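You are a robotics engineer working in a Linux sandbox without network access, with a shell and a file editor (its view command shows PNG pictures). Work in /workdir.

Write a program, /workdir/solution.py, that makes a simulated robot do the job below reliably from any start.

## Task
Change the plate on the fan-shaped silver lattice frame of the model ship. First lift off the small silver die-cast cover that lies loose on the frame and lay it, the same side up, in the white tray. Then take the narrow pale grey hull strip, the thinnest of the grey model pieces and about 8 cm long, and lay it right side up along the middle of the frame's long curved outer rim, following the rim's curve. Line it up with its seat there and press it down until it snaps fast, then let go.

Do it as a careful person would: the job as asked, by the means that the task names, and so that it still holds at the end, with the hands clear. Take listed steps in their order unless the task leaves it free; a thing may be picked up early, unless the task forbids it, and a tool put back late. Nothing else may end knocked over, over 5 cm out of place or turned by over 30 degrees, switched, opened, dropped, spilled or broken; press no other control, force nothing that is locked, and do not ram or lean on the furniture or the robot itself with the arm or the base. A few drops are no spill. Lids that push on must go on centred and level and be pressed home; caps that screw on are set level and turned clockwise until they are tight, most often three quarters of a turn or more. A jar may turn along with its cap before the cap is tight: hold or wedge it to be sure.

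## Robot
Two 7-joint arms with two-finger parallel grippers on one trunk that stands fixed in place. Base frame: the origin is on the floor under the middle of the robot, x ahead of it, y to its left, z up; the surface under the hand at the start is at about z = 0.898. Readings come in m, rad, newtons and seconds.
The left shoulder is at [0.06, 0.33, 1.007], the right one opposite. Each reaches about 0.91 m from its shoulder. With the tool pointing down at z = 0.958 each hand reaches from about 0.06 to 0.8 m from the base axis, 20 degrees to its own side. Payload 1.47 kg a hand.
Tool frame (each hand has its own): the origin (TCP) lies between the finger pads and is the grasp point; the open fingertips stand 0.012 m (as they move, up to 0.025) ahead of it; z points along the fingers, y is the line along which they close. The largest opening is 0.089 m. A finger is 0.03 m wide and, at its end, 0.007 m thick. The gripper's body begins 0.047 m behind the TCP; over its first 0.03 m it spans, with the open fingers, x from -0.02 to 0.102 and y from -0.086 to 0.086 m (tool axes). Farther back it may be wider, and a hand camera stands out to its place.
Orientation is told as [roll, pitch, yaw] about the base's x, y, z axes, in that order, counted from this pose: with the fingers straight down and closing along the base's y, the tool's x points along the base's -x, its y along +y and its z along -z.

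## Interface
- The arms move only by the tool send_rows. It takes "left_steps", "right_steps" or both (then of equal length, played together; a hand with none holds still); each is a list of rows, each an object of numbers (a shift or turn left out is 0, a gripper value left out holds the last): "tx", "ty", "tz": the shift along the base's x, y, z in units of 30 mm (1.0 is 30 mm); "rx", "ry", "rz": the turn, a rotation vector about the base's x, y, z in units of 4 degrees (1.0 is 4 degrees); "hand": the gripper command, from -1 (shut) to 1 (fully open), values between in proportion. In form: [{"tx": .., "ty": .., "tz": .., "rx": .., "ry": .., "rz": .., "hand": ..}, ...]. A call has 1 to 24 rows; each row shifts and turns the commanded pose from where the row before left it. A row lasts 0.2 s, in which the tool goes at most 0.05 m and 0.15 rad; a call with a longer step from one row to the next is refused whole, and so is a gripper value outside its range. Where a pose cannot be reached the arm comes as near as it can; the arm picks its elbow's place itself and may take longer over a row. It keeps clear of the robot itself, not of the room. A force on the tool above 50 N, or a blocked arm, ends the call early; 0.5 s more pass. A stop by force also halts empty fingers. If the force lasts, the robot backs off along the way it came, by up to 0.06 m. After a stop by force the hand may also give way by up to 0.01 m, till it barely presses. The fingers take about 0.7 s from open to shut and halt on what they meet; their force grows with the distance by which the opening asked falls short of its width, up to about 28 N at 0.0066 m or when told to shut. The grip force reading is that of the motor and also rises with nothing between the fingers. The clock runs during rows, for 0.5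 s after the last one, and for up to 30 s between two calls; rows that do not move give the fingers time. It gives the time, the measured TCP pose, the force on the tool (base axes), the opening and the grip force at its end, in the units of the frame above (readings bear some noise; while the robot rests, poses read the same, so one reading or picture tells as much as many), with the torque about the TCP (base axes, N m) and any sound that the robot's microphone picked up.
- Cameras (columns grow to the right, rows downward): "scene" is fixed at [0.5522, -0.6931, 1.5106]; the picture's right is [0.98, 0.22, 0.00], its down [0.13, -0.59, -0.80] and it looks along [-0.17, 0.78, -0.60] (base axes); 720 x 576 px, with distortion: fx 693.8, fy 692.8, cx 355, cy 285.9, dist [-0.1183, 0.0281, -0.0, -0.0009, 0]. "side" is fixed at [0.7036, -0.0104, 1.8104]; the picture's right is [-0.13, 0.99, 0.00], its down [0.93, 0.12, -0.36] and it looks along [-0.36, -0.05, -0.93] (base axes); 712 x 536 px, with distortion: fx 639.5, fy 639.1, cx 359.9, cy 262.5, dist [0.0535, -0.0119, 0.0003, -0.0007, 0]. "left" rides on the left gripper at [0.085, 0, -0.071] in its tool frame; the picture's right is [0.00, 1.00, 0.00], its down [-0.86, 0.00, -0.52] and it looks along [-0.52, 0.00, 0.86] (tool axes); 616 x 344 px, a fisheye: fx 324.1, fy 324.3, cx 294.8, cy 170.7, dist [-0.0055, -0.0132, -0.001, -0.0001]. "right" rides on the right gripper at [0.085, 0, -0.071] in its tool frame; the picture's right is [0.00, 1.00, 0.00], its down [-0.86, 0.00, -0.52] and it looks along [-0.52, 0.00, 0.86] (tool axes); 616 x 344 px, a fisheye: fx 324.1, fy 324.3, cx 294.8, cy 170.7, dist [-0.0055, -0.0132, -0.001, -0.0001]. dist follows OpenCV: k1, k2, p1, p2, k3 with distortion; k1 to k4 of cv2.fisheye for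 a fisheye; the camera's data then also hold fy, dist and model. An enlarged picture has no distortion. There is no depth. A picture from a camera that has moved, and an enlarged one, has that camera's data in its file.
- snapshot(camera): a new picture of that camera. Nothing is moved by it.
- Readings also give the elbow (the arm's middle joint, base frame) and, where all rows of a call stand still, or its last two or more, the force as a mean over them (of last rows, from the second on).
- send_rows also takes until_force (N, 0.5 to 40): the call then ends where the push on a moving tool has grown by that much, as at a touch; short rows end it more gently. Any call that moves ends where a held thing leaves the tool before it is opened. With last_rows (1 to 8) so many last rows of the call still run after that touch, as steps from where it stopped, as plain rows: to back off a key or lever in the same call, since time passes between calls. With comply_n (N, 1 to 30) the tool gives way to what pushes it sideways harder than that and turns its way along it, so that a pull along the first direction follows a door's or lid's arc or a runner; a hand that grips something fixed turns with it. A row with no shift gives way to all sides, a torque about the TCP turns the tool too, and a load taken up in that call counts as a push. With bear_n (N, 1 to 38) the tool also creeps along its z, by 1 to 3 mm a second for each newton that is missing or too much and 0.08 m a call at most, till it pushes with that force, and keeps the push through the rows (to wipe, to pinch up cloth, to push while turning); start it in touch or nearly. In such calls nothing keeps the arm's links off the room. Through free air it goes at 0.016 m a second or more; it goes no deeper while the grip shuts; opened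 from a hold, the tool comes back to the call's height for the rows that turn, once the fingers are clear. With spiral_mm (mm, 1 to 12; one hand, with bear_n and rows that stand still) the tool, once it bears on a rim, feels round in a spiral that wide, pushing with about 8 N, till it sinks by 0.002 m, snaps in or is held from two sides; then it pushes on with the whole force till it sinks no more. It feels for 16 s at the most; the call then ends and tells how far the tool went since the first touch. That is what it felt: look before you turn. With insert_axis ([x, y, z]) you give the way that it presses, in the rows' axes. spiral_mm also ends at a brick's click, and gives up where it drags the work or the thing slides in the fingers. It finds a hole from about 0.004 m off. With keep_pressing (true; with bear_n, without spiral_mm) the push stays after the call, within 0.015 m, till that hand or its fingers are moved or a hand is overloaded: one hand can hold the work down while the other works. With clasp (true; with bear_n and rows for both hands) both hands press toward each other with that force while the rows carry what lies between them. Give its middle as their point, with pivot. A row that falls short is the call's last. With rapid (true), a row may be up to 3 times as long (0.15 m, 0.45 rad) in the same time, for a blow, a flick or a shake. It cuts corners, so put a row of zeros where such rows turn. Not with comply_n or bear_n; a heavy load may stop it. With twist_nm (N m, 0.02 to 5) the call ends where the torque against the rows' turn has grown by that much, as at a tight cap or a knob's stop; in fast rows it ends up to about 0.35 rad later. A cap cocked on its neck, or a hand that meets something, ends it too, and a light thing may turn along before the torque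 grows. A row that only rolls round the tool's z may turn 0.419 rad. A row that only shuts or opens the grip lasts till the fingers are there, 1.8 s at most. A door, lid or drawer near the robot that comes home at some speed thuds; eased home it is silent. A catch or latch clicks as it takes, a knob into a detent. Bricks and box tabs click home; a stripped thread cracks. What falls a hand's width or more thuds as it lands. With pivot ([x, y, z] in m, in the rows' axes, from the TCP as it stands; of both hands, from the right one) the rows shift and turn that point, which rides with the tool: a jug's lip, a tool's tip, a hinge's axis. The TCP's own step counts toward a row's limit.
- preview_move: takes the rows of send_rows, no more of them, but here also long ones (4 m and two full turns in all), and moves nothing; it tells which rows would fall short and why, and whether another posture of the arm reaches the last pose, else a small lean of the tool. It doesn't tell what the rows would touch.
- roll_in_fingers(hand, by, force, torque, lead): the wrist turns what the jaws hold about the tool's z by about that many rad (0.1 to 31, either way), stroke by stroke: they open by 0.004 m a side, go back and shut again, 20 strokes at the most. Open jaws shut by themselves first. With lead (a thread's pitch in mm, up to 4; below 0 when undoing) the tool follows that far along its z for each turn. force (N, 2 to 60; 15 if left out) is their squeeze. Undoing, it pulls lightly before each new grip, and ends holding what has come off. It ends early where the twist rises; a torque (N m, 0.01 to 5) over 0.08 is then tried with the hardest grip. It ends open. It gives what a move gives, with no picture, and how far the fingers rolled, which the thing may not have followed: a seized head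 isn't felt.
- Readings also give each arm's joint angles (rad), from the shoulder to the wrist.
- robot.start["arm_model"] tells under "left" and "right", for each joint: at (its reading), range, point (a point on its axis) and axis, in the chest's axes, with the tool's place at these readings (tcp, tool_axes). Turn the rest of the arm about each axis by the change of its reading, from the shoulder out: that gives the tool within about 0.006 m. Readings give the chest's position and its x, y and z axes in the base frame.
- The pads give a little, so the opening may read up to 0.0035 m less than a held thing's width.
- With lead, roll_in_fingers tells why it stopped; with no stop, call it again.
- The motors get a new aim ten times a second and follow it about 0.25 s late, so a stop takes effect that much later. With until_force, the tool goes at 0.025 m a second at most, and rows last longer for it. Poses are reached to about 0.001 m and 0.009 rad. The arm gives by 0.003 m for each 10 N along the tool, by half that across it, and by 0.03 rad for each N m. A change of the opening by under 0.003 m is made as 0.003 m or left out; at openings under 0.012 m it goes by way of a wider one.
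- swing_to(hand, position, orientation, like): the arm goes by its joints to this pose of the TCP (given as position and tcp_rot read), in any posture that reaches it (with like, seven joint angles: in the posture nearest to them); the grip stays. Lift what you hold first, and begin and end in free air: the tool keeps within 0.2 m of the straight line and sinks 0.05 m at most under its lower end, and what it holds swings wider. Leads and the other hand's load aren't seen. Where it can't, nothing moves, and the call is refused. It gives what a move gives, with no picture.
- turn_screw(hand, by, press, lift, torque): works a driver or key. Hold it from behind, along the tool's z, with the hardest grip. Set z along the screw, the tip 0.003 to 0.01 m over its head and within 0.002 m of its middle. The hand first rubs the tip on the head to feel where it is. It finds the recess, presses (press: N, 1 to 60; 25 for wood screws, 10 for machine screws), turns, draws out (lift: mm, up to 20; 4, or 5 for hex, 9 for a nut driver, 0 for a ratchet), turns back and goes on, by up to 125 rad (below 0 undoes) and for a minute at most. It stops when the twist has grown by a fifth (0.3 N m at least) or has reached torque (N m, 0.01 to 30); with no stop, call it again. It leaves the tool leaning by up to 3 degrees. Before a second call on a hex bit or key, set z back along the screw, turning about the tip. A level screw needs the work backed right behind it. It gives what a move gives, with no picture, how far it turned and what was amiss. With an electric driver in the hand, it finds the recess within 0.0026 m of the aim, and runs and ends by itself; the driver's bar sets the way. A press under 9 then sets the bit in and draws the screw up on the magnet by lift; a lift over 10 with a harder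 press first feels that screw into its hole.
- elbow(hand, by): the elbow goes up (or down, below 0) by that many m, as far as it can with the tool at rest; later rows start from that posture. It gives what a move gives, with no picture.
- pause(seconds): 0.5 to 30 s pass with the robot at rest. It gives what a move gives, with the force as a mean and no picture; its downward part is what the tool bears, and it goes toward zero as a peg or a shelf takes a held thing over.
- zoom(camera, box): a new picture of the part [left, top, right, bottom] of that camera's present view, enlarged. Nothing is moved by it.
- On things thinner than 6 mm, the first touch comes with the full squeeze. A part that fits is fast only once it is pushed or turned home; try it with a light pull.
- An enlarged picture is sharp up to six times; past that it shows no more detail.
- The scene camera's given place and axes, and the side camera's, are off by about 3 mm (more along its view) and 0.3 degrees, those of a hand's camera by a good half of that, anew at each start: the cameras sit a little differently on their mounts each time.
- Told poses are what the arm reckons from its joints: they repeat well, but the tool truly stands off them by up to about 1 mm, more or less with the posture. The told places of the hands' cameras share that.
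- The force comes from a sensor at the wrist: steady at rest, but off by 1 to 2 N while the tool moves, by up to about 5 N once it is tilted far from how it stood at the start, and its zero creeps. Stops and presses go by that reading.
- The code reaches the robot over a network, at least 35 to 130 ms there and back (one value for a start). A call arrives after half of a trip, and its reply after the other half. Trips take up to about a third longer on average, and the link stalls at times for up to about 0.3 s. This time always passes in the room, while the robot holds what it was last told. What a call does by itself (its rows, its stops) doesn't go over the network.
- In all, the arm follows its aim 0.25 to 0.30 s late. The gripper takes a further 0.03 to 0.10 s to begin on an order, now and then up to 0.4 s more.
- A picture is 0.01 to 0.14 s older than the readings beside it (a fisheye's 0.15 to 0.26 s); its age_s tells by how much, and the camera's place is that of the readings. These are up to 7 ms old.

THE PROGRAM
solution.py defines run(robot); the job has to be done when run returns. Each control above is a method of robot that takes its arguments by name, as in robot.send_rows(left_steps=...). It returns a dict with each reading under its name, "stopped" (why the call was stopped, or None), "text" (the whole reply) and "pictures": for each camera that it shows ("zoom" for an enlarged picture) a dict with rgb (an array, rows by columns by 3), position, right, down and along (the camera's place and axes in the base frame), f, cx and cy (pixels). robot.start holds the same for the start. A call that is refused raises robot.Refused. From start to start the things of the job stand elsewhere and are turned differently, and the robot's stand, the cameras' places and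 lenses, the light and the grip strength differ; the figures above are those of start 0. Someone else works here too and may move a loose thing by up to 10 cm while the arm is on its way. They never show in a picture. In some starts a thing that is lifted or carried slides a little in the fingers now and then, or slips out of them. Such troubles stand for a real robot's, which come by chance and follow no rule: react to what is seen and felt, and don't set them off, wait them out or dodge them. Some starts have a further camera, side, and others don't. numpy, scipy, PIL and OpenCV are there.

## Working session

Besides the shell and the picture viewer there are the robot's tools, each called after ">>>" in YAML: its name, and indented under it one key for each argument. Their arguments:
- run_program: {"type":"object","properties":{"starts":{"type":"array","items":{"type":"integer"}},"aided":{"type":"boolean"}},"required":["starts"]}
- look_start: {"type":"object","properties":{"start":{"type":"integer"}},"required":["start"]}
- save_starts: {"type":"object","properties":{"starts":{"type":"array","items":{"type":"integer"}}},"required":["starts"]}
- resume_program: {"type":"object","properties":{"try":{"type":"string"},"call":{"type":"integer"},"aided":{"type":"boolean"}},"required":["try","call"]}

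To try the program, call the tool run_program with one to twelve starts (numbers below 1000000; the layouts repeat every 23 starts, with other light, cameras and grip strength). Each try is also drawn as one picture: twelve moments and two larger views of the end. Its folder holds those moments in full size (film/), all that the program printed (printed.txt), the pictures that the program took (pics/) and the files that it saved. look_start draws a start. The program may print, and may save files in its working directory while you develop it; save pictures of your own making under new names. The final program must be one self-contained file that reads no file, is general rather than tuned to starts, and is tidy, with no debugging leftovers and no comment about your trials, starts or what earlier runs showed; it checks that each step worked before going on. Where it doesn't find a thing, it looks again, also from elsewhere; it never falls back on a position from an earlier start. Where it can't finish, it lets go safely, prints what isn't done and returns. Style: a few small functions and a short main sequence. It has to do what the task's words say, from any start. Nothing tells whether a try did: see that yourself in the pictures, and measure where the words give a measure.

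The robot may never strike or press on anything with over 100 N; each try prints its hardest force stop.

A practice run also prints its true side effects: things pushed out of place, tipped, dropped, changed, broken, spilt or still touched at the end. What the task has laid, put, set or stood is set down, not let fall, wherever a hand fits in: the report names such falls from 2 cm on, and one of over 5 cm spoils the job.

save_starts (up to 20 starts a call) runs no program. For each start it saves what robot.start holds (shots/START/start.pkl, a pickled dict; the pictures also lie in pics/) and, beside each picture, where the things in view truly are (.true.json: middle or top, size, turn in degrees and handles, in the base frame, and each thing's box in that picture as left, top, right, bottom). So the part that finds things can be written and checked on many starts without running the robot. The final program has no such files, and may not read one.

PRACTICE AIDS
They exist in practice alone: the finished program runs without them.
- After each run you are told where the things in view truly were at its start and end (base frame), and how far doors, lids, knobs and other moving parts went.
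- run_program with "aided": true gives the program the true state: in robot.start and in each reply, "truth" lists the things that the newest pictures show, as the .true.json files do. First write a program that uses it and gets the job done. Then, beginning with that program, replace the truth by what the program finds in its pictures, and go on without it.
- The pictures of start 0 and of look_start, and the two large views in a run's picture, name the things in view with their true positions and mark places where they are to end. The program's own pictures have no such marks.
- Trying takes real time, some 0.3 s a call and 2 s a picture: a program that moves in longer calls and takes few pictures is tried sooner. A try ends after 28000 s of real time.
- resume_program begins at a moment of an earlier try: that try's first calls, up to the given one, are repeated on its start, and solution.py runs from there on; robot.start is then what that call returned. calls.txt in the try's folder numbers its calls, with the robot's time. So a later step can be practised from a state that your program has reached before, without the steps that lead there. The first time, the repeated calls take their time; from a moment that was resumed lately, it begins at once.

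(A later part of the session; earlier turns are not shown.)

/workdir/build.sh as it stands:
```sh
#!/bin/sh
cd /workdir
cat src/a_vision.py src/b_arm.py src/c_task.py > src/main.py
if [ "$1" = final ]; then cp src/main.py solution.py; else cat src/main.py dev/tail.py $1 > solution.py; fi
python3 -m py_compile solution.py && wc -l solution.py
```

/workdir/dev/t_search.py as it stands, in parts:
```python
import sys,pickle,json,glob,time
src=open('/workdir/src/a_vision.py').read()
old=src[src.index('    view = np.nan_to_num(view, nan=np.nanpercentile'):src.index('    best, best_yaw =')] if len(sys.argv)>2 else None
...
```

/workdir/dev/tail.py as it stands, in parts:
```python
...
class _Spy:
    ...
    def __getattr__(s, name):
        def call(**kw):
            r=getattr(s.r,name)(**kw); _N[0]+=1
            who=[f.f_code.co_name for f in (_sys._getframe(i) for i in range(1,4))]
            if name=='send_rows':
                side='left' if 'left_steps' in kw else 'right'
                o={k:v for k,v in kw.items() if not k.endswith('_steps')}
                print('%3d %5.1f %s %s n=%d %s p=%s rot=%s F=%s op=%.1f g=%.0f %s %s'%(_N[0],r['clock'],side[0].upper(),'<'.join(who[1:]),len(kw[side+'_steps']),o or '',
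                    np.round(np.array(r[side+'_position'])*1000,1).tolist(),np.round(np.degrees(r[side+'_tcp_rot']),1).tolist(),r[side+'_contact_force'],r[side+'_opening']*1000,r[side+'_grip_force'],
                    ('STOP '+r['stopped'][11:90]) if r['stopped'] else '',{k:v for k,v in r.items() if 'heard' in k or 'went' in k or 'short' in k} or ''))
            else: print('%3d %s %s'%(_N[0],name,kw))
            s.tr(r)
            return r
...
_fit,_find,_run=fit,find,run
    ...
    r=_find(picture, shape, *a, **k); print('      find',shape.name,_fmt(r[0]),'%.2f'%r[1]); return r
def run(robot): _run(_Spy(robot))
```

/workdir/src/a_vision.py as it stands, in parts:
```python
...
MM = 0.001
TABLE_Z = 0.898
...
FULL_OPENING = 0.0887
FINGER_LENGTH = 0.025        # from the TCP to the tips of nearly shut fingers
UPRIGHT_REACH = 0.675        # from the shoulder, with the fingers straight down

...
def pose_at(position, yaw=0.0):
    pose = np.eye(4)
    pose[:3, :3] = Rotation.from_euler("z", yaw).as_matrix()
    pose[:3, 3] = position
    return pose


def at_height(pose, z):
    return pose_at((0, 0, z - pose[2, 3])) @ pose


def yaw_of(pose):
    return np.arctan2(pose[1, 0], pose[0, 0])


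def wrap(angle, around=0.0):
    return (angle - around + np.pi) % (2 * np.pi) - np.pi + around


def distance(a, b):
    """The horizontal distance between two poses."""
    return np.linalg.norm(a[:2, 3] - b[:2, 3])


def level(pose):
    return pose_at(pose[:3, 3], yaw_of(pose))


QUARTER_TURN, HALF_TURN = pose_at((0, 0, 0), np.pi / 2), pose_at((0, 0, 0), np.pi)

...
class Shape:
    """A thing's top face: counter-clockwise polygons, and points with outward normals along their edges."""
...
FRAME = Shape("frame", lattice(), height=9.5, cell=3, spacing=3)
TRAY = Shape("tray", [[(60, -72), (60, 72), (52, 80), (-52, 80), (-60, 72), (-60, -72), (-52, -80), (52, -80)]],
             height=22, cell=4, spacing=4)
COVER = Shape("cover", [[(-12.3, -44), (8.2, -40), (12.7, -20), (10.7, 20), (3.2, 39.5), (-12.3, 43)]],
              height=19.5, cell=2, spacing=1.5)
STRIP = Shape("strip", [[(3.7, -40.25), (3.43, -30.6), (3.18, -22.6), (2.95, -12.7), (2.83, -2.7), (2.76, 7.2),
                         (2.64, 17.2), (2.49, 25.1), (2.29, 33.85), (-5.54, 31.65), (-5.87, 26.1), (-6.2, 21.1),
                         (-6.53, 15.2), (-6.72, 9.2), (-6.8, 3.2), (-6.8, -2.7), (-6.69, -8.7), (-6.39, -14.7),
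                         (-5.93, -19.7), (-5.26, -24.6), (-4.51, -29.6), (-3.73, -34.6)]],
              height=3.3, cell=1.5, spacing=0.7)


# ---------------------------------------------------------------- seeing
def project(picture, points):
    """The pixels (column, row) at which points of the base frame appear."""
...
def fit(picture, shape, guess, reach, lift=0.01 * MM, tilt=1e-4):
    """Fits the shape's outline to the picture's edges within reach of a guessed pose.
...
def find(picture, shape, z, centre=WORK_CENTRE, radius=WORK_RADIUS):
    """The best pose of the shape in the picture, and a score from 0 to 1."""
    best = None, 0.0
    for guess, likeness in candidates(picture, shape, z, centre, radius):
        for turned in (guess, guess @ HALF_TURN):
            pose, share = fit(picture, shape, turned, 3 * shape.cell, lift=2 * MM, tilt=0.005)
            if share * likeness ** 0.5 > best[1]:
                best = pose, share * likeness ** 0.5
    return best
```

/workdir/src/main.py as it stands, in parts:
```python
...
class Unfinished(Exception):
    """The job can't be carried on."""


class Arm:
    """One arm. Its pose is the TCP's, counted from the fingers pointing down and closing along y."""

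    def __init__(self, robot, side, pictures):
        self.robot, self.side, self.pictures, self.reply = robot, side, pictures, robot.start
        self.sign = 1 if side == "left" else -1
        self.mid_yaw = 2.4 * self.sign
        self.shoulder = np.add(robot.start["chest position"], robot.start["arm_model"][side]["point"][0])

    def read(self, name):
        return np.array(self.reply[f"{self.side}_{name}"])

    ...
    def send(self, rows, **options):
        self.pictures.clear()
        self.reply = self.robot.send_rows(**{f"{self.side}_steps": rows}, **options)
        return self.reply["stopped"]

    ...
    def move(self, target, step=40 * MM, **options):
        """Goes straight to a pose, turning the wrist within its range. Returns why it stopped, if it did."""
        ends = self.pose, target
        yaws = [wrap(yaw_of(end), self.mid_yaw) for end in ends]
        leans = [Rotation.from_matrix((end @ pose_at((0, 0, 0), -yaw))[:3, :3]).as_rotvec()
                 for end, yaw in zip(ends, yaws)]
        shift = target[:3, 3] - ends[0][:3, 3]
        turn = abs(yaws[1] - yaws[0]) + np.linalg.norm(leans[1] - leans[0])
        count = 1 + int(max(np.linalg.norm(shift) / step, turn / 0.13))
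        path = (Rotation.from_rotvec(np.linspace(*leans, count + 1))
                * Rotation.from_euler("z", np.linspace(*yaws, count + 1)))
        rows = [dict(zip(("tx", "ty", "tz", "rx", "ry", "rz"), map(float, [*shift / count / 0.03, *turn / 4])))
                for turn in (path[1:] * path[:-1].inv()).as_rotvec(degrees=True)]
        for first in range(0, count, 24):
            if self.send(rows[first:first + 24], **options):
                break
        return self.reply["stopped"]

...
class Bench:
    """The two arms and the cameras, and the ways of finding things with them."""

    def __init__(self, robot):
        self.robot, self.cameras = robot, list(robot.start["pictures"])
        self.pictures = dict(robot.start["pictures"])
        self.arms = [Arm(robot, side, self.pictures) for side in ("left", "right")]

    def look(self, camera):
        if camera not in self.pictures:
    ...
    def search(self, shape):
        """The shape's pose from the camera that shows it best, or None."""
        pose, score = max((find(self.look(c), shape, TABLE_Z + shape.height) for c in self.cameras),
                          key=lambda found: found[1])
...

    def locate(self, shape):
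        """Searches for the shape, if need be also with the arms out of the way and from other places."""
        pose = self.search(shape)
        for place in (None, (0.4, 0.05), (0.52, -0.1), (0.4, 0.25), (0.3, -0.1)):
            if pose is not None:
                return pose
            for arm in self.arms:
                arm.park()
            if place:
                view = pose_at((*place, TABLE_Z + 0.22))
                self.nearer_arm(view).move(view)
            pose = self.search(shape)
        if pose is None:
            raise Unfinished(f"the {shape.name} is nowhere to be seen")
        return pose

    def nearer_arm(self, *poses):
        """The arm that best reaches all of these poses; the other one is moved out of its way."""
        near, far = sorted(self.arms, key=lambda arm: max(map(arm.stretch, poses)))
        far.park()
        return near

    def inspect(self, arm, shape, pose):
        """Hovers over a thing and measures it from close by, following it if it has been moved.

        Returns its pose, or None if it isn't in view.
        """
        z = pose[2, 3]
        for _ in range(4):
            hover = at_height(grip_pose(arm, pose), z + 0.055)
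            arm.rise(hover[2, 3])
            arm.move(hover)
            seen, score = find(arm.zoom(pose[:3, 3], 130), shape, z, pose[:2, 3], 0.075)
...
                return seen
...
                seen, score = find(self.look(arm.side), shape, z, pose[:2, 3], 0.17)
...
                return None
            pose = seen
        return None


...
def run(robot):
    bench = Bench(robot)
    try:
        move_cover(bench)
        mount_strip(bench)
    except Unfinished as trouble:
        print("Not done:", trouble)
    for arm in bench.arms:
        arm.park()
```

View /workdir/m0.png

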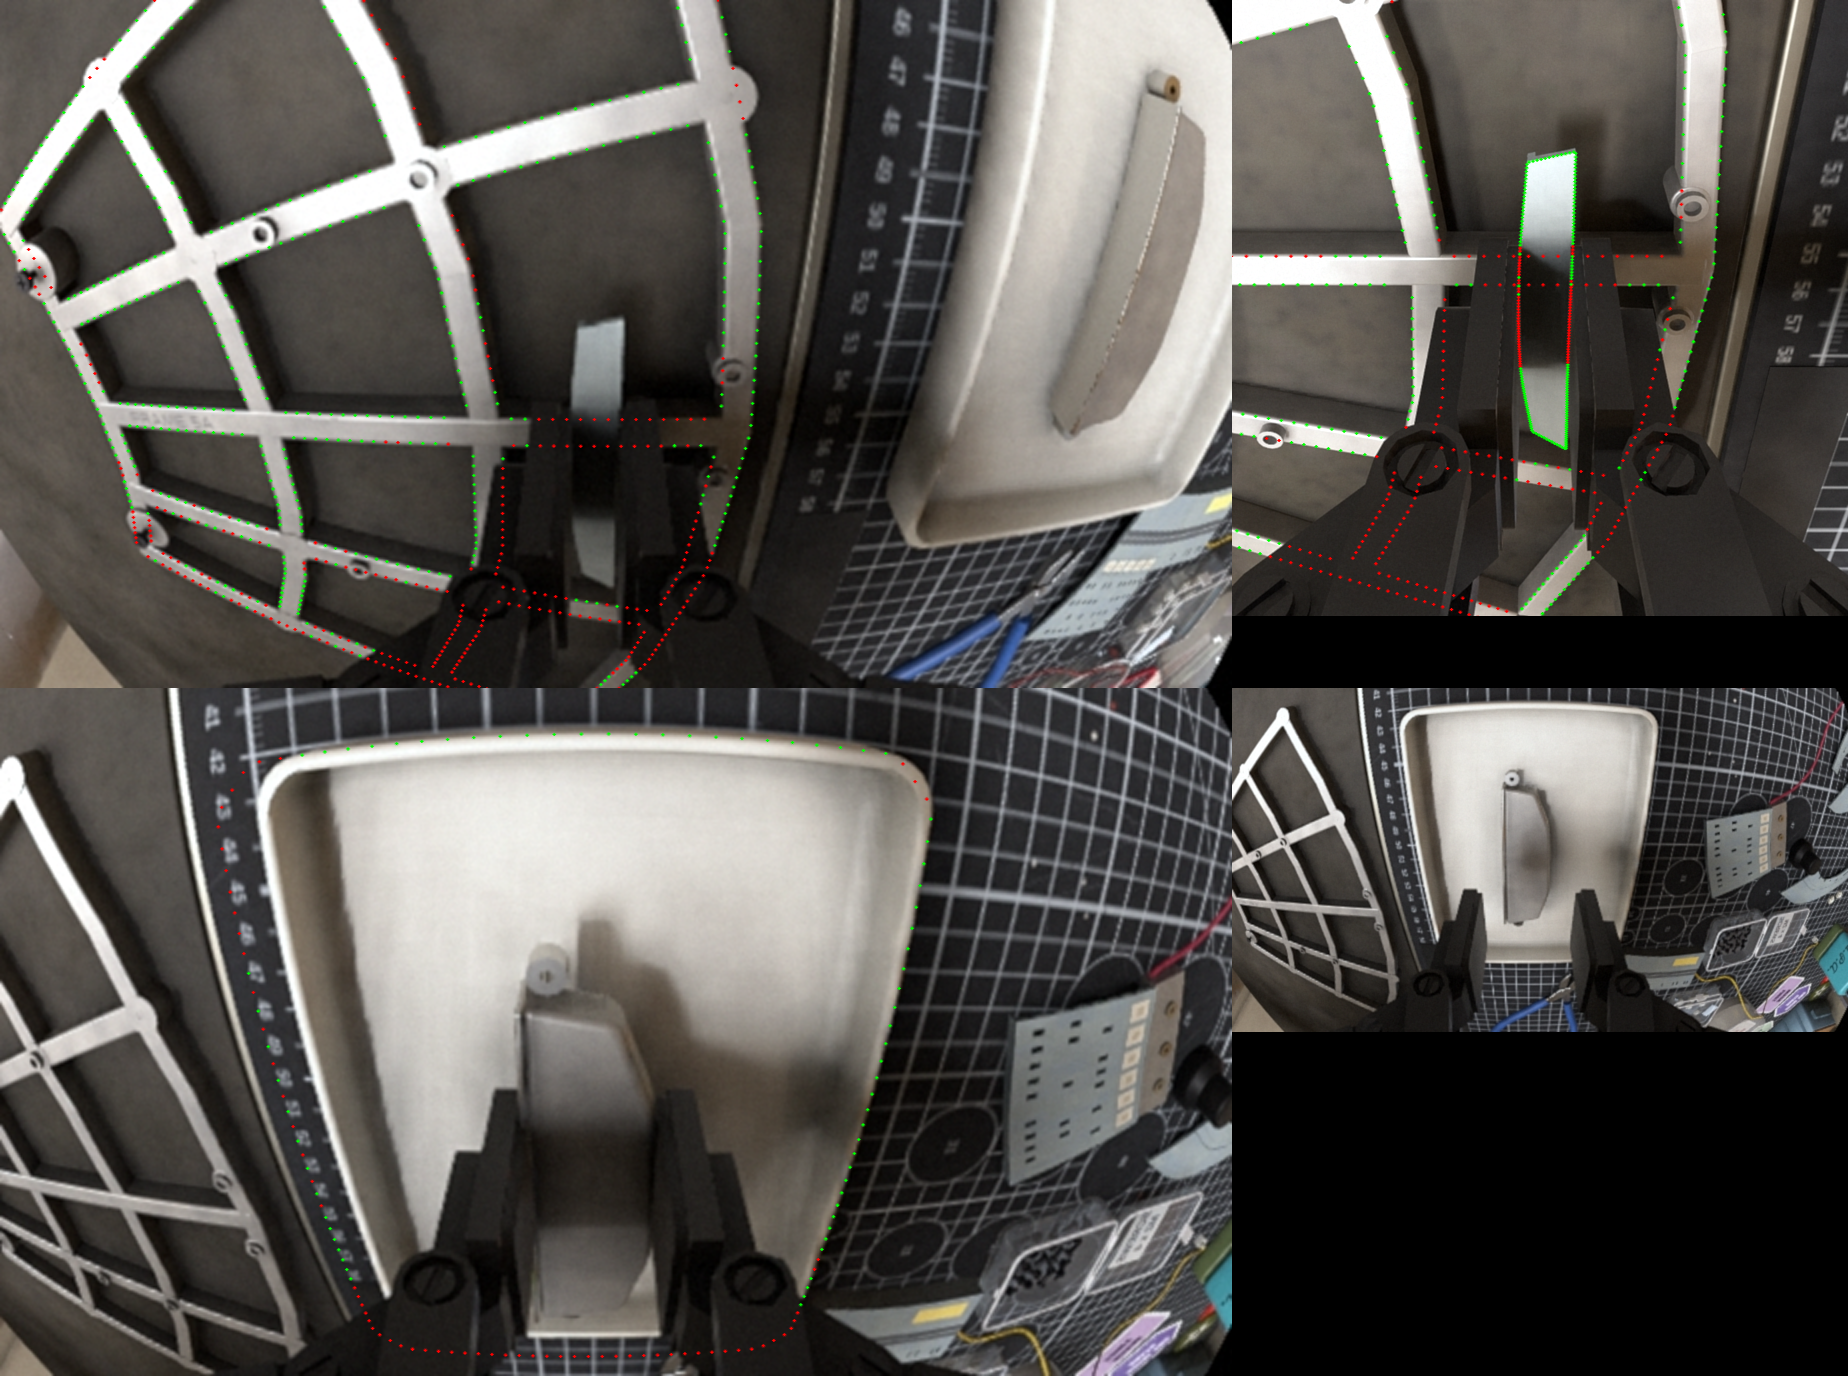

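```bash
cd /workdir && python3 - <<'E'
p='/workdir/src/a_vision.py'; s=open(p).read()
s=s.replace("lift=2 * MM, tilt=0.005)","lift=3 * MM, tilt=0.005)")
s=s.replace('''STRIP = Shape(''','''STRIP = Shape(''')
s=s.replace('''              height=3.3, cell=1.5, spacing=0.7)
''','''              height=3.3, cell=1.5, spacing=0.7)
SEAT = pose_at((-2.9 * MM, 1.9 * MM, 3.0 * MM))      # the fitted strip, seen from the frame
''')
open(p,'w').write(s)
E
cat > src/b_arm.py <<'E'


# ---------------------------------------------------------------- the robot

class Unfinished(Exception):
    """The job can't be carried on."""


class Arm:
    """One arm. Its pose is the TCP's, counted from the fingers pointing down and closing along y."""

    def __init__(self, robot, side, pictures):
        self.robot, self.side, self.pictures, self.reply = robot, side, pictures, robot.start
        self.sign = 1 if side == "left" else -1
        self.mid_yaw = 2.4 * self.sign
        self.shoulder = np.add(robot.start["chest position"], robot.start["arm_model"][side]["point"][0])
        self.first_pose, self.heard = self.pose, ""

    @property
    def pose(self):
        pose = pose_at(self.reply[f"{self.side}_position"])
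        pose[:3, :3] = Rotation.from_euler("xyz", self.reply[f"{self.side}_tcp_rot"]).as_matrix()
        return pose

    @property
    def z(self):
        return self.pose[2, 3]

    @property
    def opening(self):
        return self.reply[f"{self.side}_opening"]

    @property
    def snapped(self):
        """Whether a snap was heard, and no pop of the part coming off again after it."""
        return self.heard.rfind("snap") > self.heard.rfind("pop")

    def stretch(self, pose):
        return np.linalg.norm(pose[:2, 3] - self.shoulder[:2])

    def grip_pose(self, pose, turn=0.0):
        """The upright pose that grips a thing across its width and leaves the wrist room for a later turn."""
        yaw = min((yaw_of(pose) + np.pi / 2, yaw_of(pose) - np.pi / 2),
                  key=lambda y: max(abs(wrap(y - self.mid_yaw)), abs(wrap(y + turn - self.mid_yaw))))
        return pose_at(pose[:3, 3], yaw)

    def send(self, rows, **options):
        self.pictures.clear()
        self.reply = self.robot.send_rows(**{f"{self.side}_steps": rows}, **options)
        self.heard += str(self.reply.get("heard", ""))
        return self.reply["stopped"]

    def open(self, width):
        self.send([{"hand": float(2 * width / FULL_OPENING - 1)}])

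    def move(self, target, step=40 * MM, **options):
        """Goes straight to a pose, turning the wrist within its range. Returns why it stopped, if it did."""
        ends = self.pose, target
        yaws = [wrap(yaw_of(end), self.mid_yaw) for end in ends]
        leans = [Rotation.from_matrix((end @ pose_at((0, 0, 0), -yaw))[:3, :3]).as_rotvec()
                 for end, yaw in zip(ends, yaws)]
        shift = target[:3, 3] - ends[0][:3, 3]
        angle = abs(yaws[1] - yaws[0]) + np.linalg.norm(leans[1] - leans[0])
        count = 1 + int(max(np.linalg.norm(shift) / step, angle / 0.13))
        path = (Rotation.from_rotvec(np.linspace(*leans, count + 1))
                * Rotation.from_euler("z", np.linspace(*yaws, count + 1)))
        rows = [dict(zip(("tx", "ty", "tz", "rx", "ry", "rz"), map(float, [*shift / count / 0.03, *turn / 4])))
                for turn in (path[1:] * path[:-1].inv()).as_rotvec(degrees=True)]
        for first in range(0, count, 24):
            if self.send(rows[first:first + 24], **options):
                break
        return self.reply["stopped"]

    def rise(self, z, step=40 * MM):
        if self.z < z - 1 * MM:
            self.move(at_height(self.pose, z), step)

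    def touch_down(self, tips_z):
        """Sinks till it meets something, twice over to be sure, at most till the fingertips are at tips_z."""
        last = np.inf
        while last - self.z > 0.7 * MM and self.z > tips_z + FINGER_LENGTH + 0.7 * MM:
            last, drop = self.z, min(self.z - FINGER_LENGTH - tips_z, 24 * MM)
            count = int(np.ceil(0.99 * drop / MM))
            self.send([{"tz": float(-drop / count / 0.03)}] * count, until_force=2.5)

    def let_go(self):
        """Opens the fingers a little and draws them straight up."""
        self.open(self.opening + 9 * MM)
        self.rise(self.z + 15 * MM, 5 * MM)
        self.rise(TABLE_Z + 0.085)

    def put_back(self, place):
        """Sets what it holds down where the hand took it."""
        self.move(at_height(place, max(self.z, place[2, 3] + 15 * MM)), 20 * MM)
        self.touch_down(TABLE_Z - 5 * MM)
        self.let_go()

    def park(self):
        home = pose_at((0.33, 0.45 * self.sign, TABLE_Z + 0.27))
        if distance(self.pose, home) > 0.01:
            self.rise(TABLE_Z + 0.15)
            self.move(home)

    def zoom(self, pose):
        """An enlarged picture of a place, from the hand's camera."""
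        view = self.robot.start["pictures"][self.side]
        centre = project(view, (self.first_pose @ np.linalg.inv(self.pose) @ pose)[:3, 3])
        half = np.array([130, 65])
        centre = np.clip(centre, half, view["rgb"].shape[1::-1] - half)
        box = [int(edge) for edge in (*centre - half, *centre + half)]
        return self.robot.zoom(camera=self.side, box=box)["pictures"]["zoom"]


class Bench:
    """The two arms and the cameras, and the ways of finding things with them."""

    def __init__(self, robot):
        self.robot, self.pictures = robot, dict(robot.start["pictures"])
        self.arms = [Arm(robot, side, self.pictures) for side in ("left", "right")]

    def look(self, camera):
        """The camera's present picture; it is taken anew after any move."""
        if camera not in self.pictures:
            self.pictures[camera] = self.robot.snapshot(camera=camera)["pictures"][camera]
        return self.pictures[camera]

    def nearer_arm(self, *poses):
        """The arm that best reaches all of these poses; the other one is moved out of its way."""
        near, far = sorted(self.arms, key=lambda arm: max(map(arm.stretch, poses)))
        far.park()
        return near

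    def search(self, shape):
        """The shape's pose from the camera that shows it best, or None."""
        finds = [find(self.look(camera), shape, TABLE_Z + shape.height) for camera in self.robot.start["pictures"]]
        pose, score = max(finds, key=lambda found: found[1])
        return level(pose) if score > 0.65 else None

    def locate(self, shape):
        """Searches for the shape, if need be again with the arms out of the way and from other places."""
        pose, places = self.search(shape), [None, (0.4, 0.05), (0.55, -0.1), (0.4, 0.25), (0.3, -0.15)]
        while pose is None:
            if not places:
                raise Unfinished(f"the {shape.name} is nowhere to be seen")
            for arm in self.arms:
                arm.park()
            if place := places.pop(0):
                view = pose_at((*place, TABLE_Z + 0.22))
                self.nearer_arm(view).move(view)
            pose = self.search(shape)
        return pose

    def inspect(self, arm, shape, pose, turn=0.0):
        """Hovers over a thing and measures it from close by, following it if it has been moved.

        Returns its pose, or None if it isn't in view.
        """
        z = TABLE_Z + shape.height
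        for _ in range(4):
            arm.rise(z + 0.055)
            arm.move(at_height(arm.grip_pose(pose, turn), z + 0.055))
            seen, score = find(arm.zoom(pose), shape, z, pose[:2, 3], 0.075)
            if score > 0.45 and distance(seen, pose) < 12 * MM:
                return seen
            if score <= 0.45:
                seen, score = find(self.look(arm.side), shape, z, pose[:2, 3], 0.17)
            if score <= 0.45:
                return None
            pose = seen
        return None
E
cat > src/c_task.py <<'E'


# ---------------------------------------------------------------- the cover

def holds_cover(arm):
    return 18 * MM < arm.opening < 30 * MM


def pick_cover(bench, arm, cover):
    """Grips the cover by its long sides. Tells whether the hand has it."""
    arm.open(44 * MM)
    cover = bench.inspect(arm, COVER, cover)
    if cover is None:
        return False
    arm.move(at_height(arm.grip_pose(cover), TABLE_Z + COVER.height + FINGER_LENGTH + 4 * MM), 10 * MM)
    arm.touch_down(TABLE_Z - 5 * MM)
    arm.rise(arm.z + 3.5 * MM)
    arm.open(0)
    if not holds_cover(arm):
        arm.let_go()
    return holds_cover(arm) and arm.z < TABLE_Z + 0.06


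def over_tray(arm, tray):
    """The hand's pose that holds the cover just above the tray's walls, leaning outward if the tray is far off."""
    hand = at_height(arm.grip_pose(tray), TABLE_Z + TRAY.height + FINGER_LENGTH + 8 * MM)
    outward = np.append(hand[:2, 3] - arm.shoulder[:2], 0) / arm.stretch(hand)
    hand[:3, 3] -= outward * np.clip(arm.stretch(hand) - UPRIGHT_REACH, 0, 12 * MM)
    lean = np.clip((arm.stretch(hand) - UPRIGHT_REACH) / 0.24, 0, 0.45)
    hand[:3, :3] = Rotation.from_rotvec(lean * np.cross(outward, (0, 0, 1))).as_matrix() @ hand[:3, :3]
    hand[:3, 3] += (*FINGER_LENGTH * hand[:2, 2], 25 * MM * lean)
    return hand


def lower_into_tray(bench, arm, tray):
    """Carries the cover to the tray, wherever that is by then, and lowers it. Tells whether it stands on the floor."""
    for _ in range(4):
        above = over_tray(arm, tray)
        arm.rise(above[2, 3], 6 * MM)
        arm.move(above, 20 * MM)
        if not holds_cover(arm):
            return False
        seen, score = find(bench.look(arm.side), TRAY, tray[2, 3], tray[:2, 3], 0.2)
        if score > 0.45 and distance(over_tray(arm, seen), arm.pose) < 8 * MM:
            arm.touch_down(TABLE_Z - 5 * MM)
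            if arm.z < above[2, 3] - 16 * MM:
                return True
        tray = seen if score > 0.45 else bench.search(TRAY)
        if tray is None:
            return False
    return False


def cover_in_tray(bench, arm):
    """Whether the hand's camera shows the cover, darker than the tray, on the tray's floor."""
    picture = bench.look(arm.side)
    tray, score = find(picture, TRAY, TABLE_Z + TRAY.height, arm.pose[:2, 3], 0.2)
    if score < 0.45:
        return False
    cover, score = find({**picture, "grey": 255 - picture["grey"]}, COVER, tray[2, 3] - 6 * MM, tray[:2, 3], 0.09)
    return score > 0.3 and distance(cover, tray) < 45 * MM


def move_cover(bench):
    for _ in range(5):
        cover, tray = bench.locate(COVER), bench.locate(TRAY)
        arm = bench.nearer_arm(cover, tray)
        if not pick_cover(bench, arm, cover):
            continue
        taken_at = arm.pose
        if lower_into_tray(bench, arm, tray) or not holds_cover(arm):
            arm.let_go()
        else:
            arm.rise(TABLE_Z + TRAY.height + FINGER_LENGTH + 8 * MM, 6 * MM)
            arm.put_back(taken_at)
        if cover_in_tray(bench, arm):
            return
    raise Unfinished("the cover is not in the tray")


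# ---------------------------------------------------------------- the strip

def holds_strip(arm):
    return 8.5 * MM < arm.opening < 11.5 * MM


def pick_strip(bench, arm, strip, frame):
    """Grips the strip by its long edges, with the fingertips on the table. Returns its pose in the hand, or None."""
    arm.open(24 * MM)
    strip = bench.inspect(arm, STRIP, strip, yaw_of(frame) - yaw_of(strip))
    if strip is None:
        return None
    hand = arm.grip_pose(strip @ pose_at((-2 * MM, 0, 0)), yaw_of(frame) - yaw_of(strip))
    arm.move(at_height(hand, TABLE_Z + FINGER_LENGTH + 12 * MM), 10 * MM)
    arm.touch_down(TABLE_Z - 10 * MM)
    arm.send([{"tz": -0.6 * MM / 0.03}])
    arm.open(6 * MM)
    if holds_strip(arm):
        return np.linalg.inv(arm.pose) @ strip
    arm.let_go()
    return None


def sight_seat(bench, arm, frame, held):
    """Holds the strip over a dark cell beside its seat and measures both in one picture.

    Returns the frame's pose and the strip's pose in the hand, or None if either can't be seen.
    """
    for _ in range(4):
        view = level(frame @ pose_at((-27 * MM, 0, 0)) @ SEAT @ np.linalg.inv(held))
        arm.rise(CARRY_Z, 4 * MM)
        arm.move(at_height(view, CARRY_Z), 20 * MM)
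        if not holds_strip(arm):
            return None
        seen, share = fit(bench.look(arm.side), FRAME, frame, 20 * MM, lift=4 * MM, tilt=0.005)
        if share > 0.5 and distance(seen, frame) < 6 * MM:
            picture = arm.zoom(arm.pose @ held)
            frame, _ = fit(picture, FRAME, seen, 1.5 * MM, lift=0.1 * MM, tilt=0.001)
            strip, share = fit(picture, STRIP, arm.pose @ held, 6 * MM, lift=2 * MM, tilt=0.003)
            return (frame, np.linalg.inv(arm.pose) @ strip) if share > 0.4 else None
        frame = seen if share > 0.5 else bench.search(FRAME)
        if frame is None:
            return None
    return None


def press_home(arm, goal):
    """Lowers the strip onto its seat and presses, feeling round for the holes if it doesn't snap in."""
    arm.move(at_height(goal, goal[2, 3] + 7 * MM), 10 * MM)
    arm.move(at_height(goal, goal[2, 3] + 4.5 * MM))
    arm.touch_down(goal[2, 3] - FINGER_LENGTH - 4 * MM)
    arm.send([{}] * 4, bear_n=8 if arm.snapped else 14)
    if not arm.snapped:
        arm.send([{}] * 2, bear_n=14, spiral_mm=2)


def strip_on_seat(bench, arm, frame):
    """Whether the hand's camera shows the strip lying where its seat is."""
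    frame, _ = fit(bench.look(arm.side), FRAME, frame, 12 * MM, lift=2 * MM, tilt=0.005)
    strip, share = fit(arm.zoom(frame @ SEAT), STRIP, frame @ SEAT, 1.5 * MM)
    return share > 0.3 and distance(strip, frame @ SEAT) < 1.5 * MM


def seat_strip(bench, arm, frame, held):
    """Snaps the held strip onto the rim and lets go, or else puts it back. Tells whether it sits fast."""
    taken_at, arm.heard = arm.pose, ""
    for _ in range(4):
        sighted = sight_seat(bench, arm, frame, held)
        if sighted is None:
            break
        frame, held = sighted
        press_home(arm, level(frame @ SEAT @ np.linalg.inv(held)))
        if arm.snapped:
            arm.let_go()
            return arm.snapped and strip_on_seat(bench, arm, frame)
    if holds_strip(arm):
        arm.rise(CARRY_Z, 4 * MM)
        arm.put_back(taken_at)
    else:
        arm.let_go()
    return False


def mount_strip(bench):
    for _ in range(5):
        strip, frame = bench.locate(STRIP), bench.locate(FRAME)
        arm = bench.nearer_arm(strip, frame)
        held = pick_strip(bench, arm, strip, frame)
        if held is not None and seat_strip(bench, arm, frame, held):
            return
        if arm.snapped:
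            break
    raise Unfinished("the strip is not fast on the rim")


def run(robot):
    bench = Bench(robot)
    try:
        move_cover(bench)
        mount_strip(bench)
    except Unfinished as trouble:
        print("Not done:", trouble)
    for arm in bench.arms:
        arm.park()
E
python3 - <<'E'
p='/workdir/src/a_vision.py'; s=open(p).read()
s=s.replace('''UPRIGHT_REACH =''','''CARRY_Z = TABLE_Z + 0.044    # the TCP's height at which the held strip clears the frame and its screws
UPRIGHT_REACH =''')
s=s.replace('QUARTER_TURN, HALF_TURN = pose_at((0, 0, 0), np.pi / 2), pose_at((0, 0, 0), np.pi)','HALF_TURN = pose_at((0, 0, 0), np.pi)')
open(p,'w').write(s)
p='/workdir/dev/tail.py'; s=open(p).read()
s=s.replace("def run(robot): _run(_Spy(robot))","""def run(robot):
    import io, contextlib, traceback
    buf=io.StringIO()
    try:
        with contextlib.redirect_stdout(buf): _run(_Spy(robot))
    finally:
        open('log.txt','w').write(buf.getvalue())
        for l in buf.getvalue().splitlines():
            if l.startswith('Not done'): print(l)""")
s=s.replace("r['stopped'][11:90]","r['stopped'].split('): ')[-1][:(14 if 'changed by as much' in r['stopped'] else 120)]")
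open(p,'w').write(s)
E
./build.sh
```

```text
605 solution.py
```

>>> run_program:
  starts: [1,2,3,4]
  aided: true

```text
start 1: the program ran to its end; ended at 103 s after 79 calls; force stops 0; side effects: none; picture: runs/015_start1/film.png
truly, at the start (base frame, m): die-cast hull cover middle [0.513, -0.051, 0.912], turned -90.0 degrees; parts tray top [0.72, 0.0, 0.903], turned -90.0 degrees; metal ship frame middle [0.482, -0.05, 0.903], turned -90.0 degrees; narrow hull strip middle [0.449, 0.198, 0.899], turned -90.0 degrees; starboard frame screw middle [0.401, -0.094, 0.913], turned to -0.0 degrees (shut 0.0, open 3240.0); phone middle [0.695, 0.293, 0.906], turned -96.0 degrees; tweezers middle [0.696, 0.13, 0.905], turned -21.0 degrees; tweezers leg middle [0.691, 0.138, 0.905], turned to -0.0 degrees (shut 0.0, open 5.0); strip of black tape middle [0.649, -0.161, 0.9], turned -90.0 degrees; cable clip middle [0.657, 0.405, 0.906], turned -62.0 degrees; remote number 9 key middle [0.751, 0.21, 0.917], slid to -0.0 (shut 0.0, open 0.001); remote number 8 key middle [0.754, 0.22, 0.917], slid to -0.0 (shut 0.0, open 0.001); remote number 7 key middle [0.757, 0.231, 0.917], slid to -0.0 (shut 0.0, open 0.001); remote number 6 key middle [0.761, 0.207, 0.917], slid to -0.0 (shut 0.0, open 0.001); remote number 5 key middle [0.764, 0.217, 0.917], slid to -0.0 (shut 0.0, open 0.001); remote number 4 key middle [0.767, 0.227, 0.917], slid to -0.0 (shut 0.0, open 0.001)
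truly, at the end (base frame, m): die-cast hull cover middle [0.51, -0.059, 0.912], turned -90.0 degrees; parts tray top [0.72, 0.0, 0.903], turned -90.0 degrees; metal ship frame middle [0.482, -0.05, 0.903], turned -90.0 degrees; narrow hull strip middle [0.449, 0.198, 0.899], turned -90.0 degrees; bridge deck middle [0.448, 0.713, 0.907], turned -90.0 degrees; model holder stand middle [0.66, -0.442, 0.93], turned -90.0 degrees; pipette middle [0.643, 0.508, 0.905], turned 8.0 degrees; black pigment tub middle [0.634, -0.589, 0.922], turned -90.0 degrees; white charging plug middle [0.627, 0.569, 0.9], turned 180.0 degrees; cable clip middle [0.657, 0.405, 0.906], turned -62.0 degrees; work light key middle [0.673, 0.543, 0.936], slid to -0.0 (shut 0.0, open 0.001); mixing cup middle [0.681, 0.49, 0.92], turned -50.0 degrees; hand drill grip middle [0.697, -0.441, 0.914], turned -86.0 degrees
truly, parts that move: starboard frame screw turns from 0 (shut) to 3240 (open) degrees: -0 at the start, -0 to -0 on the way, 0 at the end; tweezers leg turns from 0 (shut) to 5 (open) degrees: -0 at the start, -0 to -0 on the way, -0 at the end; remote number 9 key slides from 0 (shut) to 1 (open) mm: -0 at the start, -0 to -0 on the way, -0 at the end; remote number 8 key slides from 0 (shut) to 1 (open) mm: -0 at the start, -0 to -0 on the way, -0 at the end; remote number 7 key slides from 0 (shut) to 1 (open) mm: -0 at the start, -0 to -0 on the way, -0 at the end; remote number 6 key slides from 0 (shut) to 1 (open) mm: -0 at the start, -0 to -0 on the way, -0 at the end; remote number 5 key slides from 0 (shut) to 1 (open) mm: -0 at the start, -0 to -0 on the way, -0 at the end; remote number 4 key slides from 0 (shut) to 1 (open) mm: -0 at the start, -0 to -0 on the way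, -0 at the end
Not done: the cover is not in the tray

start 2: the program ran to its end; ended at 167 s after 121 calls; force stops 0; side effects: none; picture: runs/015_start2/film.png
truly, at the start (base frame, m): die-cast hull cover middle [0.421, -0.193, 0.912], turned -90.0 degrees; parts tray top [0.67, -0.05, 0.903], turned -90.0 degrees; metal ship frame middle [0.39, -0.192, 0.903], turned -90.0 degrees; narrow hull strip middle [0.399, 0.148, 0.899], turned -90.0 degrees; starboard frame screw middle [0.309, -0.236, 0.913], turned to -0.0 degrees (shut 0.0, open 3240.0); port frame screw middle [0.309, -0.148, 0.913], turned to -0.0 degrees (shut 0.0, open 3240.0); tweezers middle [0.646, 0.08, 0.905], turned -21.0 degrees; tweezers leg middle [0.641, 0.088, 0.905], turned to -0.0 degrees (shut 0.0, open 5.0); phone middle [0.645, 0.243, 0.906], turned -96.0 degrees; parts tray middle [0.67, -0.05, 0.91], turned -90.0 degrees; remote number 9 key middle [0.701, 0.16, 0.917], slid to -0.0 (shut 0.0, open 0.001); measuring cup middle [0.714, 0.11, 0.916], turned -90.0 degrees; remote number 8 key middle [0.704, 0.17, 0.917], slid to -0.0 (shut 0.0, open 0.001); remote number 6 key middle [0.711, 0.157, 0.917], slid to -0.0 (shut 0.0, open 0.001); remote number 7 key middle [0.707, 0.181, 0.917], slid to -0.0 (shut 0.0, open 0.001); remote number 5 key middle [0.714, 0.167, 0.917], slid to -0.0 (shut 0.0, open 0.001)
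truly, at the end (base frame, m): die-cast hull cover middle [0.422, -0.194, 0.912], turned -95.0 degrees; parts tray top [0.67, -0.05, 0.903], turned -90.0 degrees; metal ship frame middle [0.39, -0.192, 0.903], turned -90.0 degrees; bridge deck middle [0.398, 0.663, 0.907], turned -90.0 degrees; model holder stand middle [0.61, -0.492, 0.93], turned -90.0 degrees; pipette middle [0.593, 0.458, 0.905], turned 8.0 degrees; white charging plug middle [0.577, 0.519, 0.9], turned 180.0 degrees; work light key middle [0.623, 0.493, 0.936], slid to -0.0 (shut 0.0, open 0.001); mixing cup middle [0.631, 0.44, 0.92], turned -50.0 degrees; cable clip middle [0.607, 0.355, 0.906], turned -62.0 degrees; black pigment tub middle [0.584, -0.639, 0.922], turned -90.0 degrees; pocket work light middle [0.643, 0.488, 0.915], turned -90.0 degrees; hand drill grip middle [0.647, -0.491, 0.914], turned -86.0 degrees; narrow hull strip middle [0.399, 0.148, 0.899], turned -90.0 degrees; work light dimmer key middle [0.667, 0.493, 0.936], slid to -0.0 (shut 0.0, open 0.001); pink sanding stick middle [0.651, -0.435, 0.902], turned -28.0 degrees
truly, parts that move: starboard frame screw turns from 0 (shut) to 3240 (open) degrees: -0 at the start, -0 to -0 on the way, 0 at the end; port frame screw turns from 0 (shut) to 3240 (open) degrees: -0 at the start, -0 to -0 on the way, 0 at the end; tweezers leg turns from 0 (shut) to 5 (open) degrees: -0 at the start, -0 to -0 on the way, -0 at the end; remote number 9 key slides from 0 (shut) to 1 (open) mm: -0 at the start, -0 to -0 on the way, -0 at the end; remote number 8 key slides from 0 (shut) to 1 (open) mm: -0 at the start, -0 to -0 on the way, -0 at the end; remote number 6 key slides from 0 (shut) to 1 (open) mm: -0 at the start, -0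 to -0 on the way, -0 at the end; remote number 7 key slides from 0 (shut) to 1 (open) mm: -0 at the start, -0 to -0 on the way, -0 at the end; remote number 5 key slides from 0 (shut) to 1 (open) mm: -0 at the start, -0 to -0 on the way, -0 at the end
Not done: the cover is not in the tray

start 3: the program ran to its end; ended at 122 s after 86 calls; force stops 0; side effects: none; picture: runs/015_start3/film.png
truly, at the start (base frame, m): die-cast hull cover middle [0.511, -0.101, 0.912], turned -90.0 degrees; parts tray top [0.72, -0.05, 0.903], turned -90.0 degrees; metal ship frame middle [0.48, -0.1, 0.903], turned -90.0 degrees; narrow hull strip middle [0.449, 0.148, 0.899], turned -90.0 degrees; strip of black tape middle [0.649, -0.211, 0.9], turned -90.0 degrees; nipper handle middle [0.711, -0.227, 0.904], turned to -0.0 degrees (shut 0.0, open 16.0); parts tray middle [0.72, -0.05, 0.91], turned -90.0 degrees; tweezers middle [0.696, 0.08, 0.905], turned -21.0 degrees; tweezers leg middle [0.691, 0.088, 0.905], turned to -0.0 degrees (shut 0.0, open 5.0)
truly, at the end (base frame, m): die-cast hull cover middle [0.502, -0.103, 0.912], turned -94.0 degrees; parts tray top [0.72, -0.05, 0.903], turned -90.0 degrees; metal ship frame middle [0.48, -0.1, 0.903], turned -90.0 degrees; bridge deck middle [0.448, 0.663, 0.907], turned -90.0 degrees; model holder stand middle [0.66, -0.492, 0.93], turned -90.0 degrees; pipette middle [0.643, 0.458, 0.905], turned 8.0 degrees; white charging plug middle [0.627, 0.519, 0.9], turned 180.0 degrees; work light key middle [0.673, 0.493, 0.936], slid to -0.0 (shut 0.0, open 0.001); narrow hull strip middle [0.449, 0.148, 0.899], turned -90.0 degrees; cable clip middle [0.657, 0.355, 0.906], turned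 -62.0 degrees; mixing cup middle [0.681, 0.44, 0.92], turned -50.0 degrees; black pigment tub middle [0.634, -0.639, 0.922], turned -90.0 degrees; water bottle cap middle [0.45, 0.86, 1.051], turned -90.0 degrees; pocket work light middle [0.693, 0.488, 0.915], turned -90.0 degrees; hand drill grip middle [0.697, -0.491, 0.914], turned -86.0 degrees
truly, parts that move: nipper handle turns from 0 (shut) to 16 (open) degrees: -0 at the start, -0 to -0 on the way, -0 at the end; tweezers leg turns from 0 (shut) to 5 (open) degrees: -0 at the start, -0 to -0 on the way, -0 at the end; work light key slides from 0 (shut) to 1 (open) mm: -0 at the start, -0 to -0 on the way, -0 at the end; remote number 9 key slides from 0 (shut) to 1 (open) mm: -0 at the start, -0 to -0 on the way, -0 at the end; starboard frame screw turns from 0 (shut) to 3240 (open) degrees: 0 at the start, 0 to 0 on the way, 0 at the end; starboard screw shank slides from 0 (shut) to 4 (open) mm: 0 at the start, 0 to 0 on the way, 0 at the end; port frame screw turns from 0 (shut) to 3240 (open) degrees: 0 at the start, 0 to 0 on the way, 0 at the end
Not done: the cover is not in the tray

start 4: the program ran to its end; ended at 79 s after 48 calls; force stops 0; side effects: none; picture: runs/015_start4/film.png
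truly, at the start (base frame, m): die-cast hull cover middle [0.421, -0.161, 0.912], turned -90.0 degrees; parts tray top [0.67, 0.0, 0.903], turned -90.0 degrees; metal ship frame middle [0.39, -0.16, 0.903], turned -90.0 degrees; narrow hull strip middle [0.399, 0.198, 0.899], turned -90.0 degrees; strip of black tape middle [0.599, -0.161, 0.9], turned -90.0 degrees; nipper handle middle [0.661, -0.177, 0.904], turned to -0.0 degrees (shut 0.0, open 16.0); tweezers middle [0.646, 0.13, 0.905], turned -21.0 degrees; tweezers leg middle [0.641, 0.138, 0.905], turned to -0.0 degrees (shut 0.0, open 5.0); computer mouse middle [0.661, -0.287, 0.918], turned -78.0 degrees; parts tray middle [0.67, 0.0, 0.91], turned -90.0 degrees; sprue nippers middle [0.707, -0.18, 0.904], turned -106.0 degrees; phone middle [0.645, 0.293, 0.906], turned -96.0 degrees; remote number 9 key middle [0.701, 0.21, 0.917], slid to -0.0 (shut 0.0, open 0.001); measuring cup middle [0.714, 0.16, 0.916], turned -90.0 degrees; model holder stand middle [0.61, -0.442, 0.93], turned -90.0 degrees; remote number 8 key middle [0.704, 0.22, 0.917], slid to -0.0 (shut 0.0, open 0.001)
truly, at the end (base frame, m): die-cast hull cover middle [0.661, -0.015, 0.909], turned -92.0 degrees; parts tray top [0.67, 0.0, 0.903], turned -90.0 degrees; metal ship frame middle [0.391, -0.159, 0.903], turned -89.0 degrees; starboard frame screw middle [0.311, -0.204, 0.913], turned to 0.0 degrees (shut 0.0, open 3240.0); model holder stand middle [0.61, -0.442, 0.93], turned -90.0 degrees; pipette middle [0.593, 0.508, 0.905], turned 8.0 degrees; bridge deck middle [0.398, 0.713, 0.907], turned -90.0 degrees; black pigment tub middle [0.584, -0.589, 0.922], turned -90.0 degrees; cable clip middle [0.607, 0.405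, 0.906], turned -62.0 degrees; white charging plug middle [0.577, 0.569, 0.9], turned 180.0 degrees; work light key middle [0.623, 0.543, 0.936], slid to -0.0 (shut 0.0, open 0.001); mixing cup middle [0.631, 0.49, 0.92], turned -50.0 degrees; hand drill grip middle [0.647, -0.441, 0.914], turned -86.0 degrees; pocket work light middle [0.643, 0.538, 0.915], turned -90.0 degrees; lamp remote key middle [0.663, 0.443, 0.922], slid to -0.0 (shut 0.0, open 0.001); narrow hull strip middle [0.477, -0.16, 0.909], turned -90.0 degrees
truly, parts that move: nipper handle turns from 0 (shut) to 16 (open) degrees: -0 at the start, -0 to -0 on the way, -0 at the end; tweezers leg turns from 0 (shut) to 5 (open) degrees: -0 at the start, -0 to -0 on the way, -0 at the end; remote number 9 key slides from 0 (shut) to 1 (open) mm: -0 at the start, -0 to -0 on the way, -0 at the end; remote number 8 key slides from 0 (shut) to 1 (open) mm: -0 at the start, -0 to -0 on the way, -0 at the end; work light key slides from 0 (shut) to 1 (open) mm: -0 at the start, -0 to -0 on the way, -0 at the end; remote number 7 key slides from 0 (shut) to 1 (open) mm: -0 at the start, -0 to -0 on the way, -0 at the end; remote number 6 key slides from 0 (shut) to 1 (open) mm: -0 at the start, -0 to -0 on the way, -0 at the end; remote number 5 key slides from 0 (shut) to 1 (open) mm: -0 at the start, -0 to -0 on the way, -0 at the end
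```

```bash
cd /workdir && cat > dev/lg.sh <<'E'
#!/bin/sh
# compact log
sed -e 's/send<//' -e 's/  */ /g' -e 's/die-cast hull //; s/narrow hull //; s/metal ship //; s/parts //' -e "s/{'until_force': 2.5}//" -e 's/the force on t//' -e 's/, /,/g' runs/$1/log.txt | cut -c1-220
E
chmod +x dev/lg.sh; dev/lg.sh 015_start1 | sed -n '13,40p'; echo; dev/lg.sh 015_start2 | sed -n '13,42p'
```

```text
 1 4.2 L move n=7 p=[329.5,450.1,1167.9] rot=[-0.1,0.0,-0.1] F=[0.3,-0.5,0.1] op=88.7 g=0 
 2 5.6 R open n=1 p=[356.9,-161.5,1119.1] rot=[0.0,0.0,0.0] F=[0.3,0.1,0.0] op=44.5 g=0 
 3 8.9 R move n=13 p=[516.6,-51.8,971.6] rot=[-0.1,0.0,-89.3] F=[-0.3,-0.1,-0.4] op=44.5 g=0 
 4 zoom {'camera': 'right','box': [168,125,428,255]}
 find cover (511.2 -42.8 923.8 | 0.02 0.01 -0.16) 0.57
 5 10.3 R move n=3 p=[510.7,-43.0,947.5] rot=[0.2,-0.3,-90.4] F=[0.3,-0.2,0.0] op=44.5 g=0 
 6 14.7 R touch_down n=24  p=[511.3,-43.2,930.4] rot=[0.2,-0.2,-90.4] F=[-0.2,0.1,0.7] op=44.5 g=0 STOP  
 7 16.0 R touch_down n=13  p=[511.5,-43.2,930.4] rot=[0.2,-0.2,-90.4] F=[-0.2,0.2,0.6] op=44.5 g=0 STOP  
 8 16.8 R move n=1 p=[511.5,-42.8,933.5] rot=[0.3,-0.2,-90.4] F=[-0.2,0.0,0.0] op=44.5 g=0 
 9 17.8 R open n=1 p=[511.5,-42.8,933.4] rot=[0.3,-0.2,-90.4] F=[-0.3,0.3,0.2] op=24.8 g=28 
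 TRUE cover ([0.512,-0.051,0.912],-91.0,0)
 10 19.4 R move n=5 p=[511.5,-42.9,958.6] rot=[0.2,-0.2,-90.4] F=[0.0,-0.1,-0.7] op=24.8 g=28 
 TRUE cover ([0.511,-0.051,0.937],-91.0,0)
 11 22.1 R move n=10 p=[703.9,-11.4,957.3] rot=[10.4,5.2,-89.6] F=[0.0,-0.4,-0.1] op=24.8 g=28 
 TRUE cover ([0.708,-0.017,0.936],-91.0,12)
 12 snapshot {'camera': 'right'}
 find tray (697.1 37.7 922.9 | -0.03 0.03 89.77) 0.20
 13 snapshot {'camera': 'scene'}
 TRUE cover ([0.708,-0.017,0.936],-91.0,11)
 find tray (255.7 -247.0 920.1 | -0.01 0.01 89.87) 0.33
 find tray (699.4 43.5 920.0 | -0.00 0.00 89.82) 0.18
 14 snapshot {'camera': 'left'}
 find tray (243.0 133.7 920.0 | -0.00 0.00 179.93) 0.36
 15 snapshot {'camera': 'side'}
 find tray (181.3 121.2 920.1 | 0.00 -0.00 -0.04) 0.20
 16 25.6 R move n=10 p=[511.7,-42.7,956.8] rot=[0.6,-0.3,-90.2] F=[-0.2,-0.3,-0.4] op=24.8 g=28 
 TRUE cover ([0.512,-0.05,0.936],-91.0,0)
 17 31.0 R touch_down n=24  p=[511.9,-42.1,933.5] rot=[0.5,-0.3,-90.2] F=[0.0,0.1,0.0] op=24.8 g=28 

 1 4.7 L move n=10 p=[329.6,450.2,1167.4] rot=[0.0,-0.2,0.0] F=[0.2,-0.3,0.1] op=88.9 g=0 
 2 5.9 R open n=1 p=[329.4,-211.1,1193.3] rot=[0.1,0.0,0.0] F=[0.1,0.0,0.3] op=44.5 g=0 
 3 9.1 R move n=13 p=[420.2,-191.3,971.4] rot=[-0.1,-0.1,-90.0] F=[-0.4,-0.2,0.3] op=44.5 g=0 
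 4 zoom {'camera': 'right','box': [160,126,420,256]}
 find cover (421.6 -182.6 924.5 | 0.02 0.00 -0.12) 0.59
 5 10.6 R move n=3 p=[421.9,-182.9,947.0] rot=[0.3,0.1,-90.2] F=[-0.6,0.0,0.0] op=44.5 g=0 
 6 14.8 R touch_down n=24  p=[421.9,-182.6,930.8] rot=[0.1,0.0,-90.1] F=[0.2,0.1,0.4] op=44.5 g=0 STOP  
 7 15.9 R touch_down n=13  p=[422.0,-182.6,930.8] rot=[0.1,0.0,-90.1] F=[0.1,-0.1,0.7] op=44.5 g=0 STOP  
 8 16.7 R move n=1 p=[421.5,-182.8,934.1] rot=[0.1,0.0,-90.1] F=[0.3,0.0,0.0] op=44.5 g=0 
 9 17.9 R open n=1 p=[421.5,-182.8,934.1] rot=[0.1,0.0,-90.1] F=[0.2,0.1,0.0] op=25.0 g=28 
 TRUE cover ([0.422,-0.193,0.912],-92.0,1)
 10 19.3 R move n=4 p=[421.7,-182.6,952.8] rot=[0.1,0.0,-90.1] F=[0.0,0.1,-0.5] op=25.0 g=28 
 TRUE cover ([0.422,-0.193,0.931],-92.0,1)
 11 22.7 R move n=14 p=[665.6,-51.8,953.4] rot=[0.1,0.0,-90.1] F=[-0.1,-0.4,-0.1] op=25.0 g=29 
 TRUE cover ([0.666,-0.063,0.932],-92.0,1)
 12 snapshot {'camera': 'right'}
 TRUE cover ([0.666,-0.062,0.932],-92.0,1)
 find tray (647.3 10.8 922.3 | -0.01 -0.01 114.68) 0.07
 13 snapshot {'camera': 'scene'}
 TRUE cover ([0.666,-0.062,0.931],-92.0,1)
 find tray (649.9 221.6 918.9 | -0.06 0.02 84.69) 0.43
 find tray (282.6 -269.9 919.9 | -0.00 -0.00 -178.98) 0.11
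 14 snapshot {'camera': 'left'}
 find tray (648.0 -47.6 920.2 | -0.10 0.03 159.54) 0.18
 15 snapshot {'camera': 'side'}
 find tray (377.2 -87.8 920.0 | -0.00 0.00 105.52) 0.24
 16 27.5 R move n=14 p=[421.9,-182.5,952.5] rot=[0.1,0.0,-90.1] F=[0.1,0.1,-0.4] op=25.0 g=28 
 TRUE cover ([0.422,-0.193,0.931],-92.0,1)
 17 32.5 R touch_down n=24  p=[421.9,-182.5,934.0] rot=[0.1,0.0,-90.1] F=[0.1,-0.1,0.6] op=25.0 g=28 STOP  
 TRUE cover ([0.422,-0.193,0.912],-92.0,1)
```

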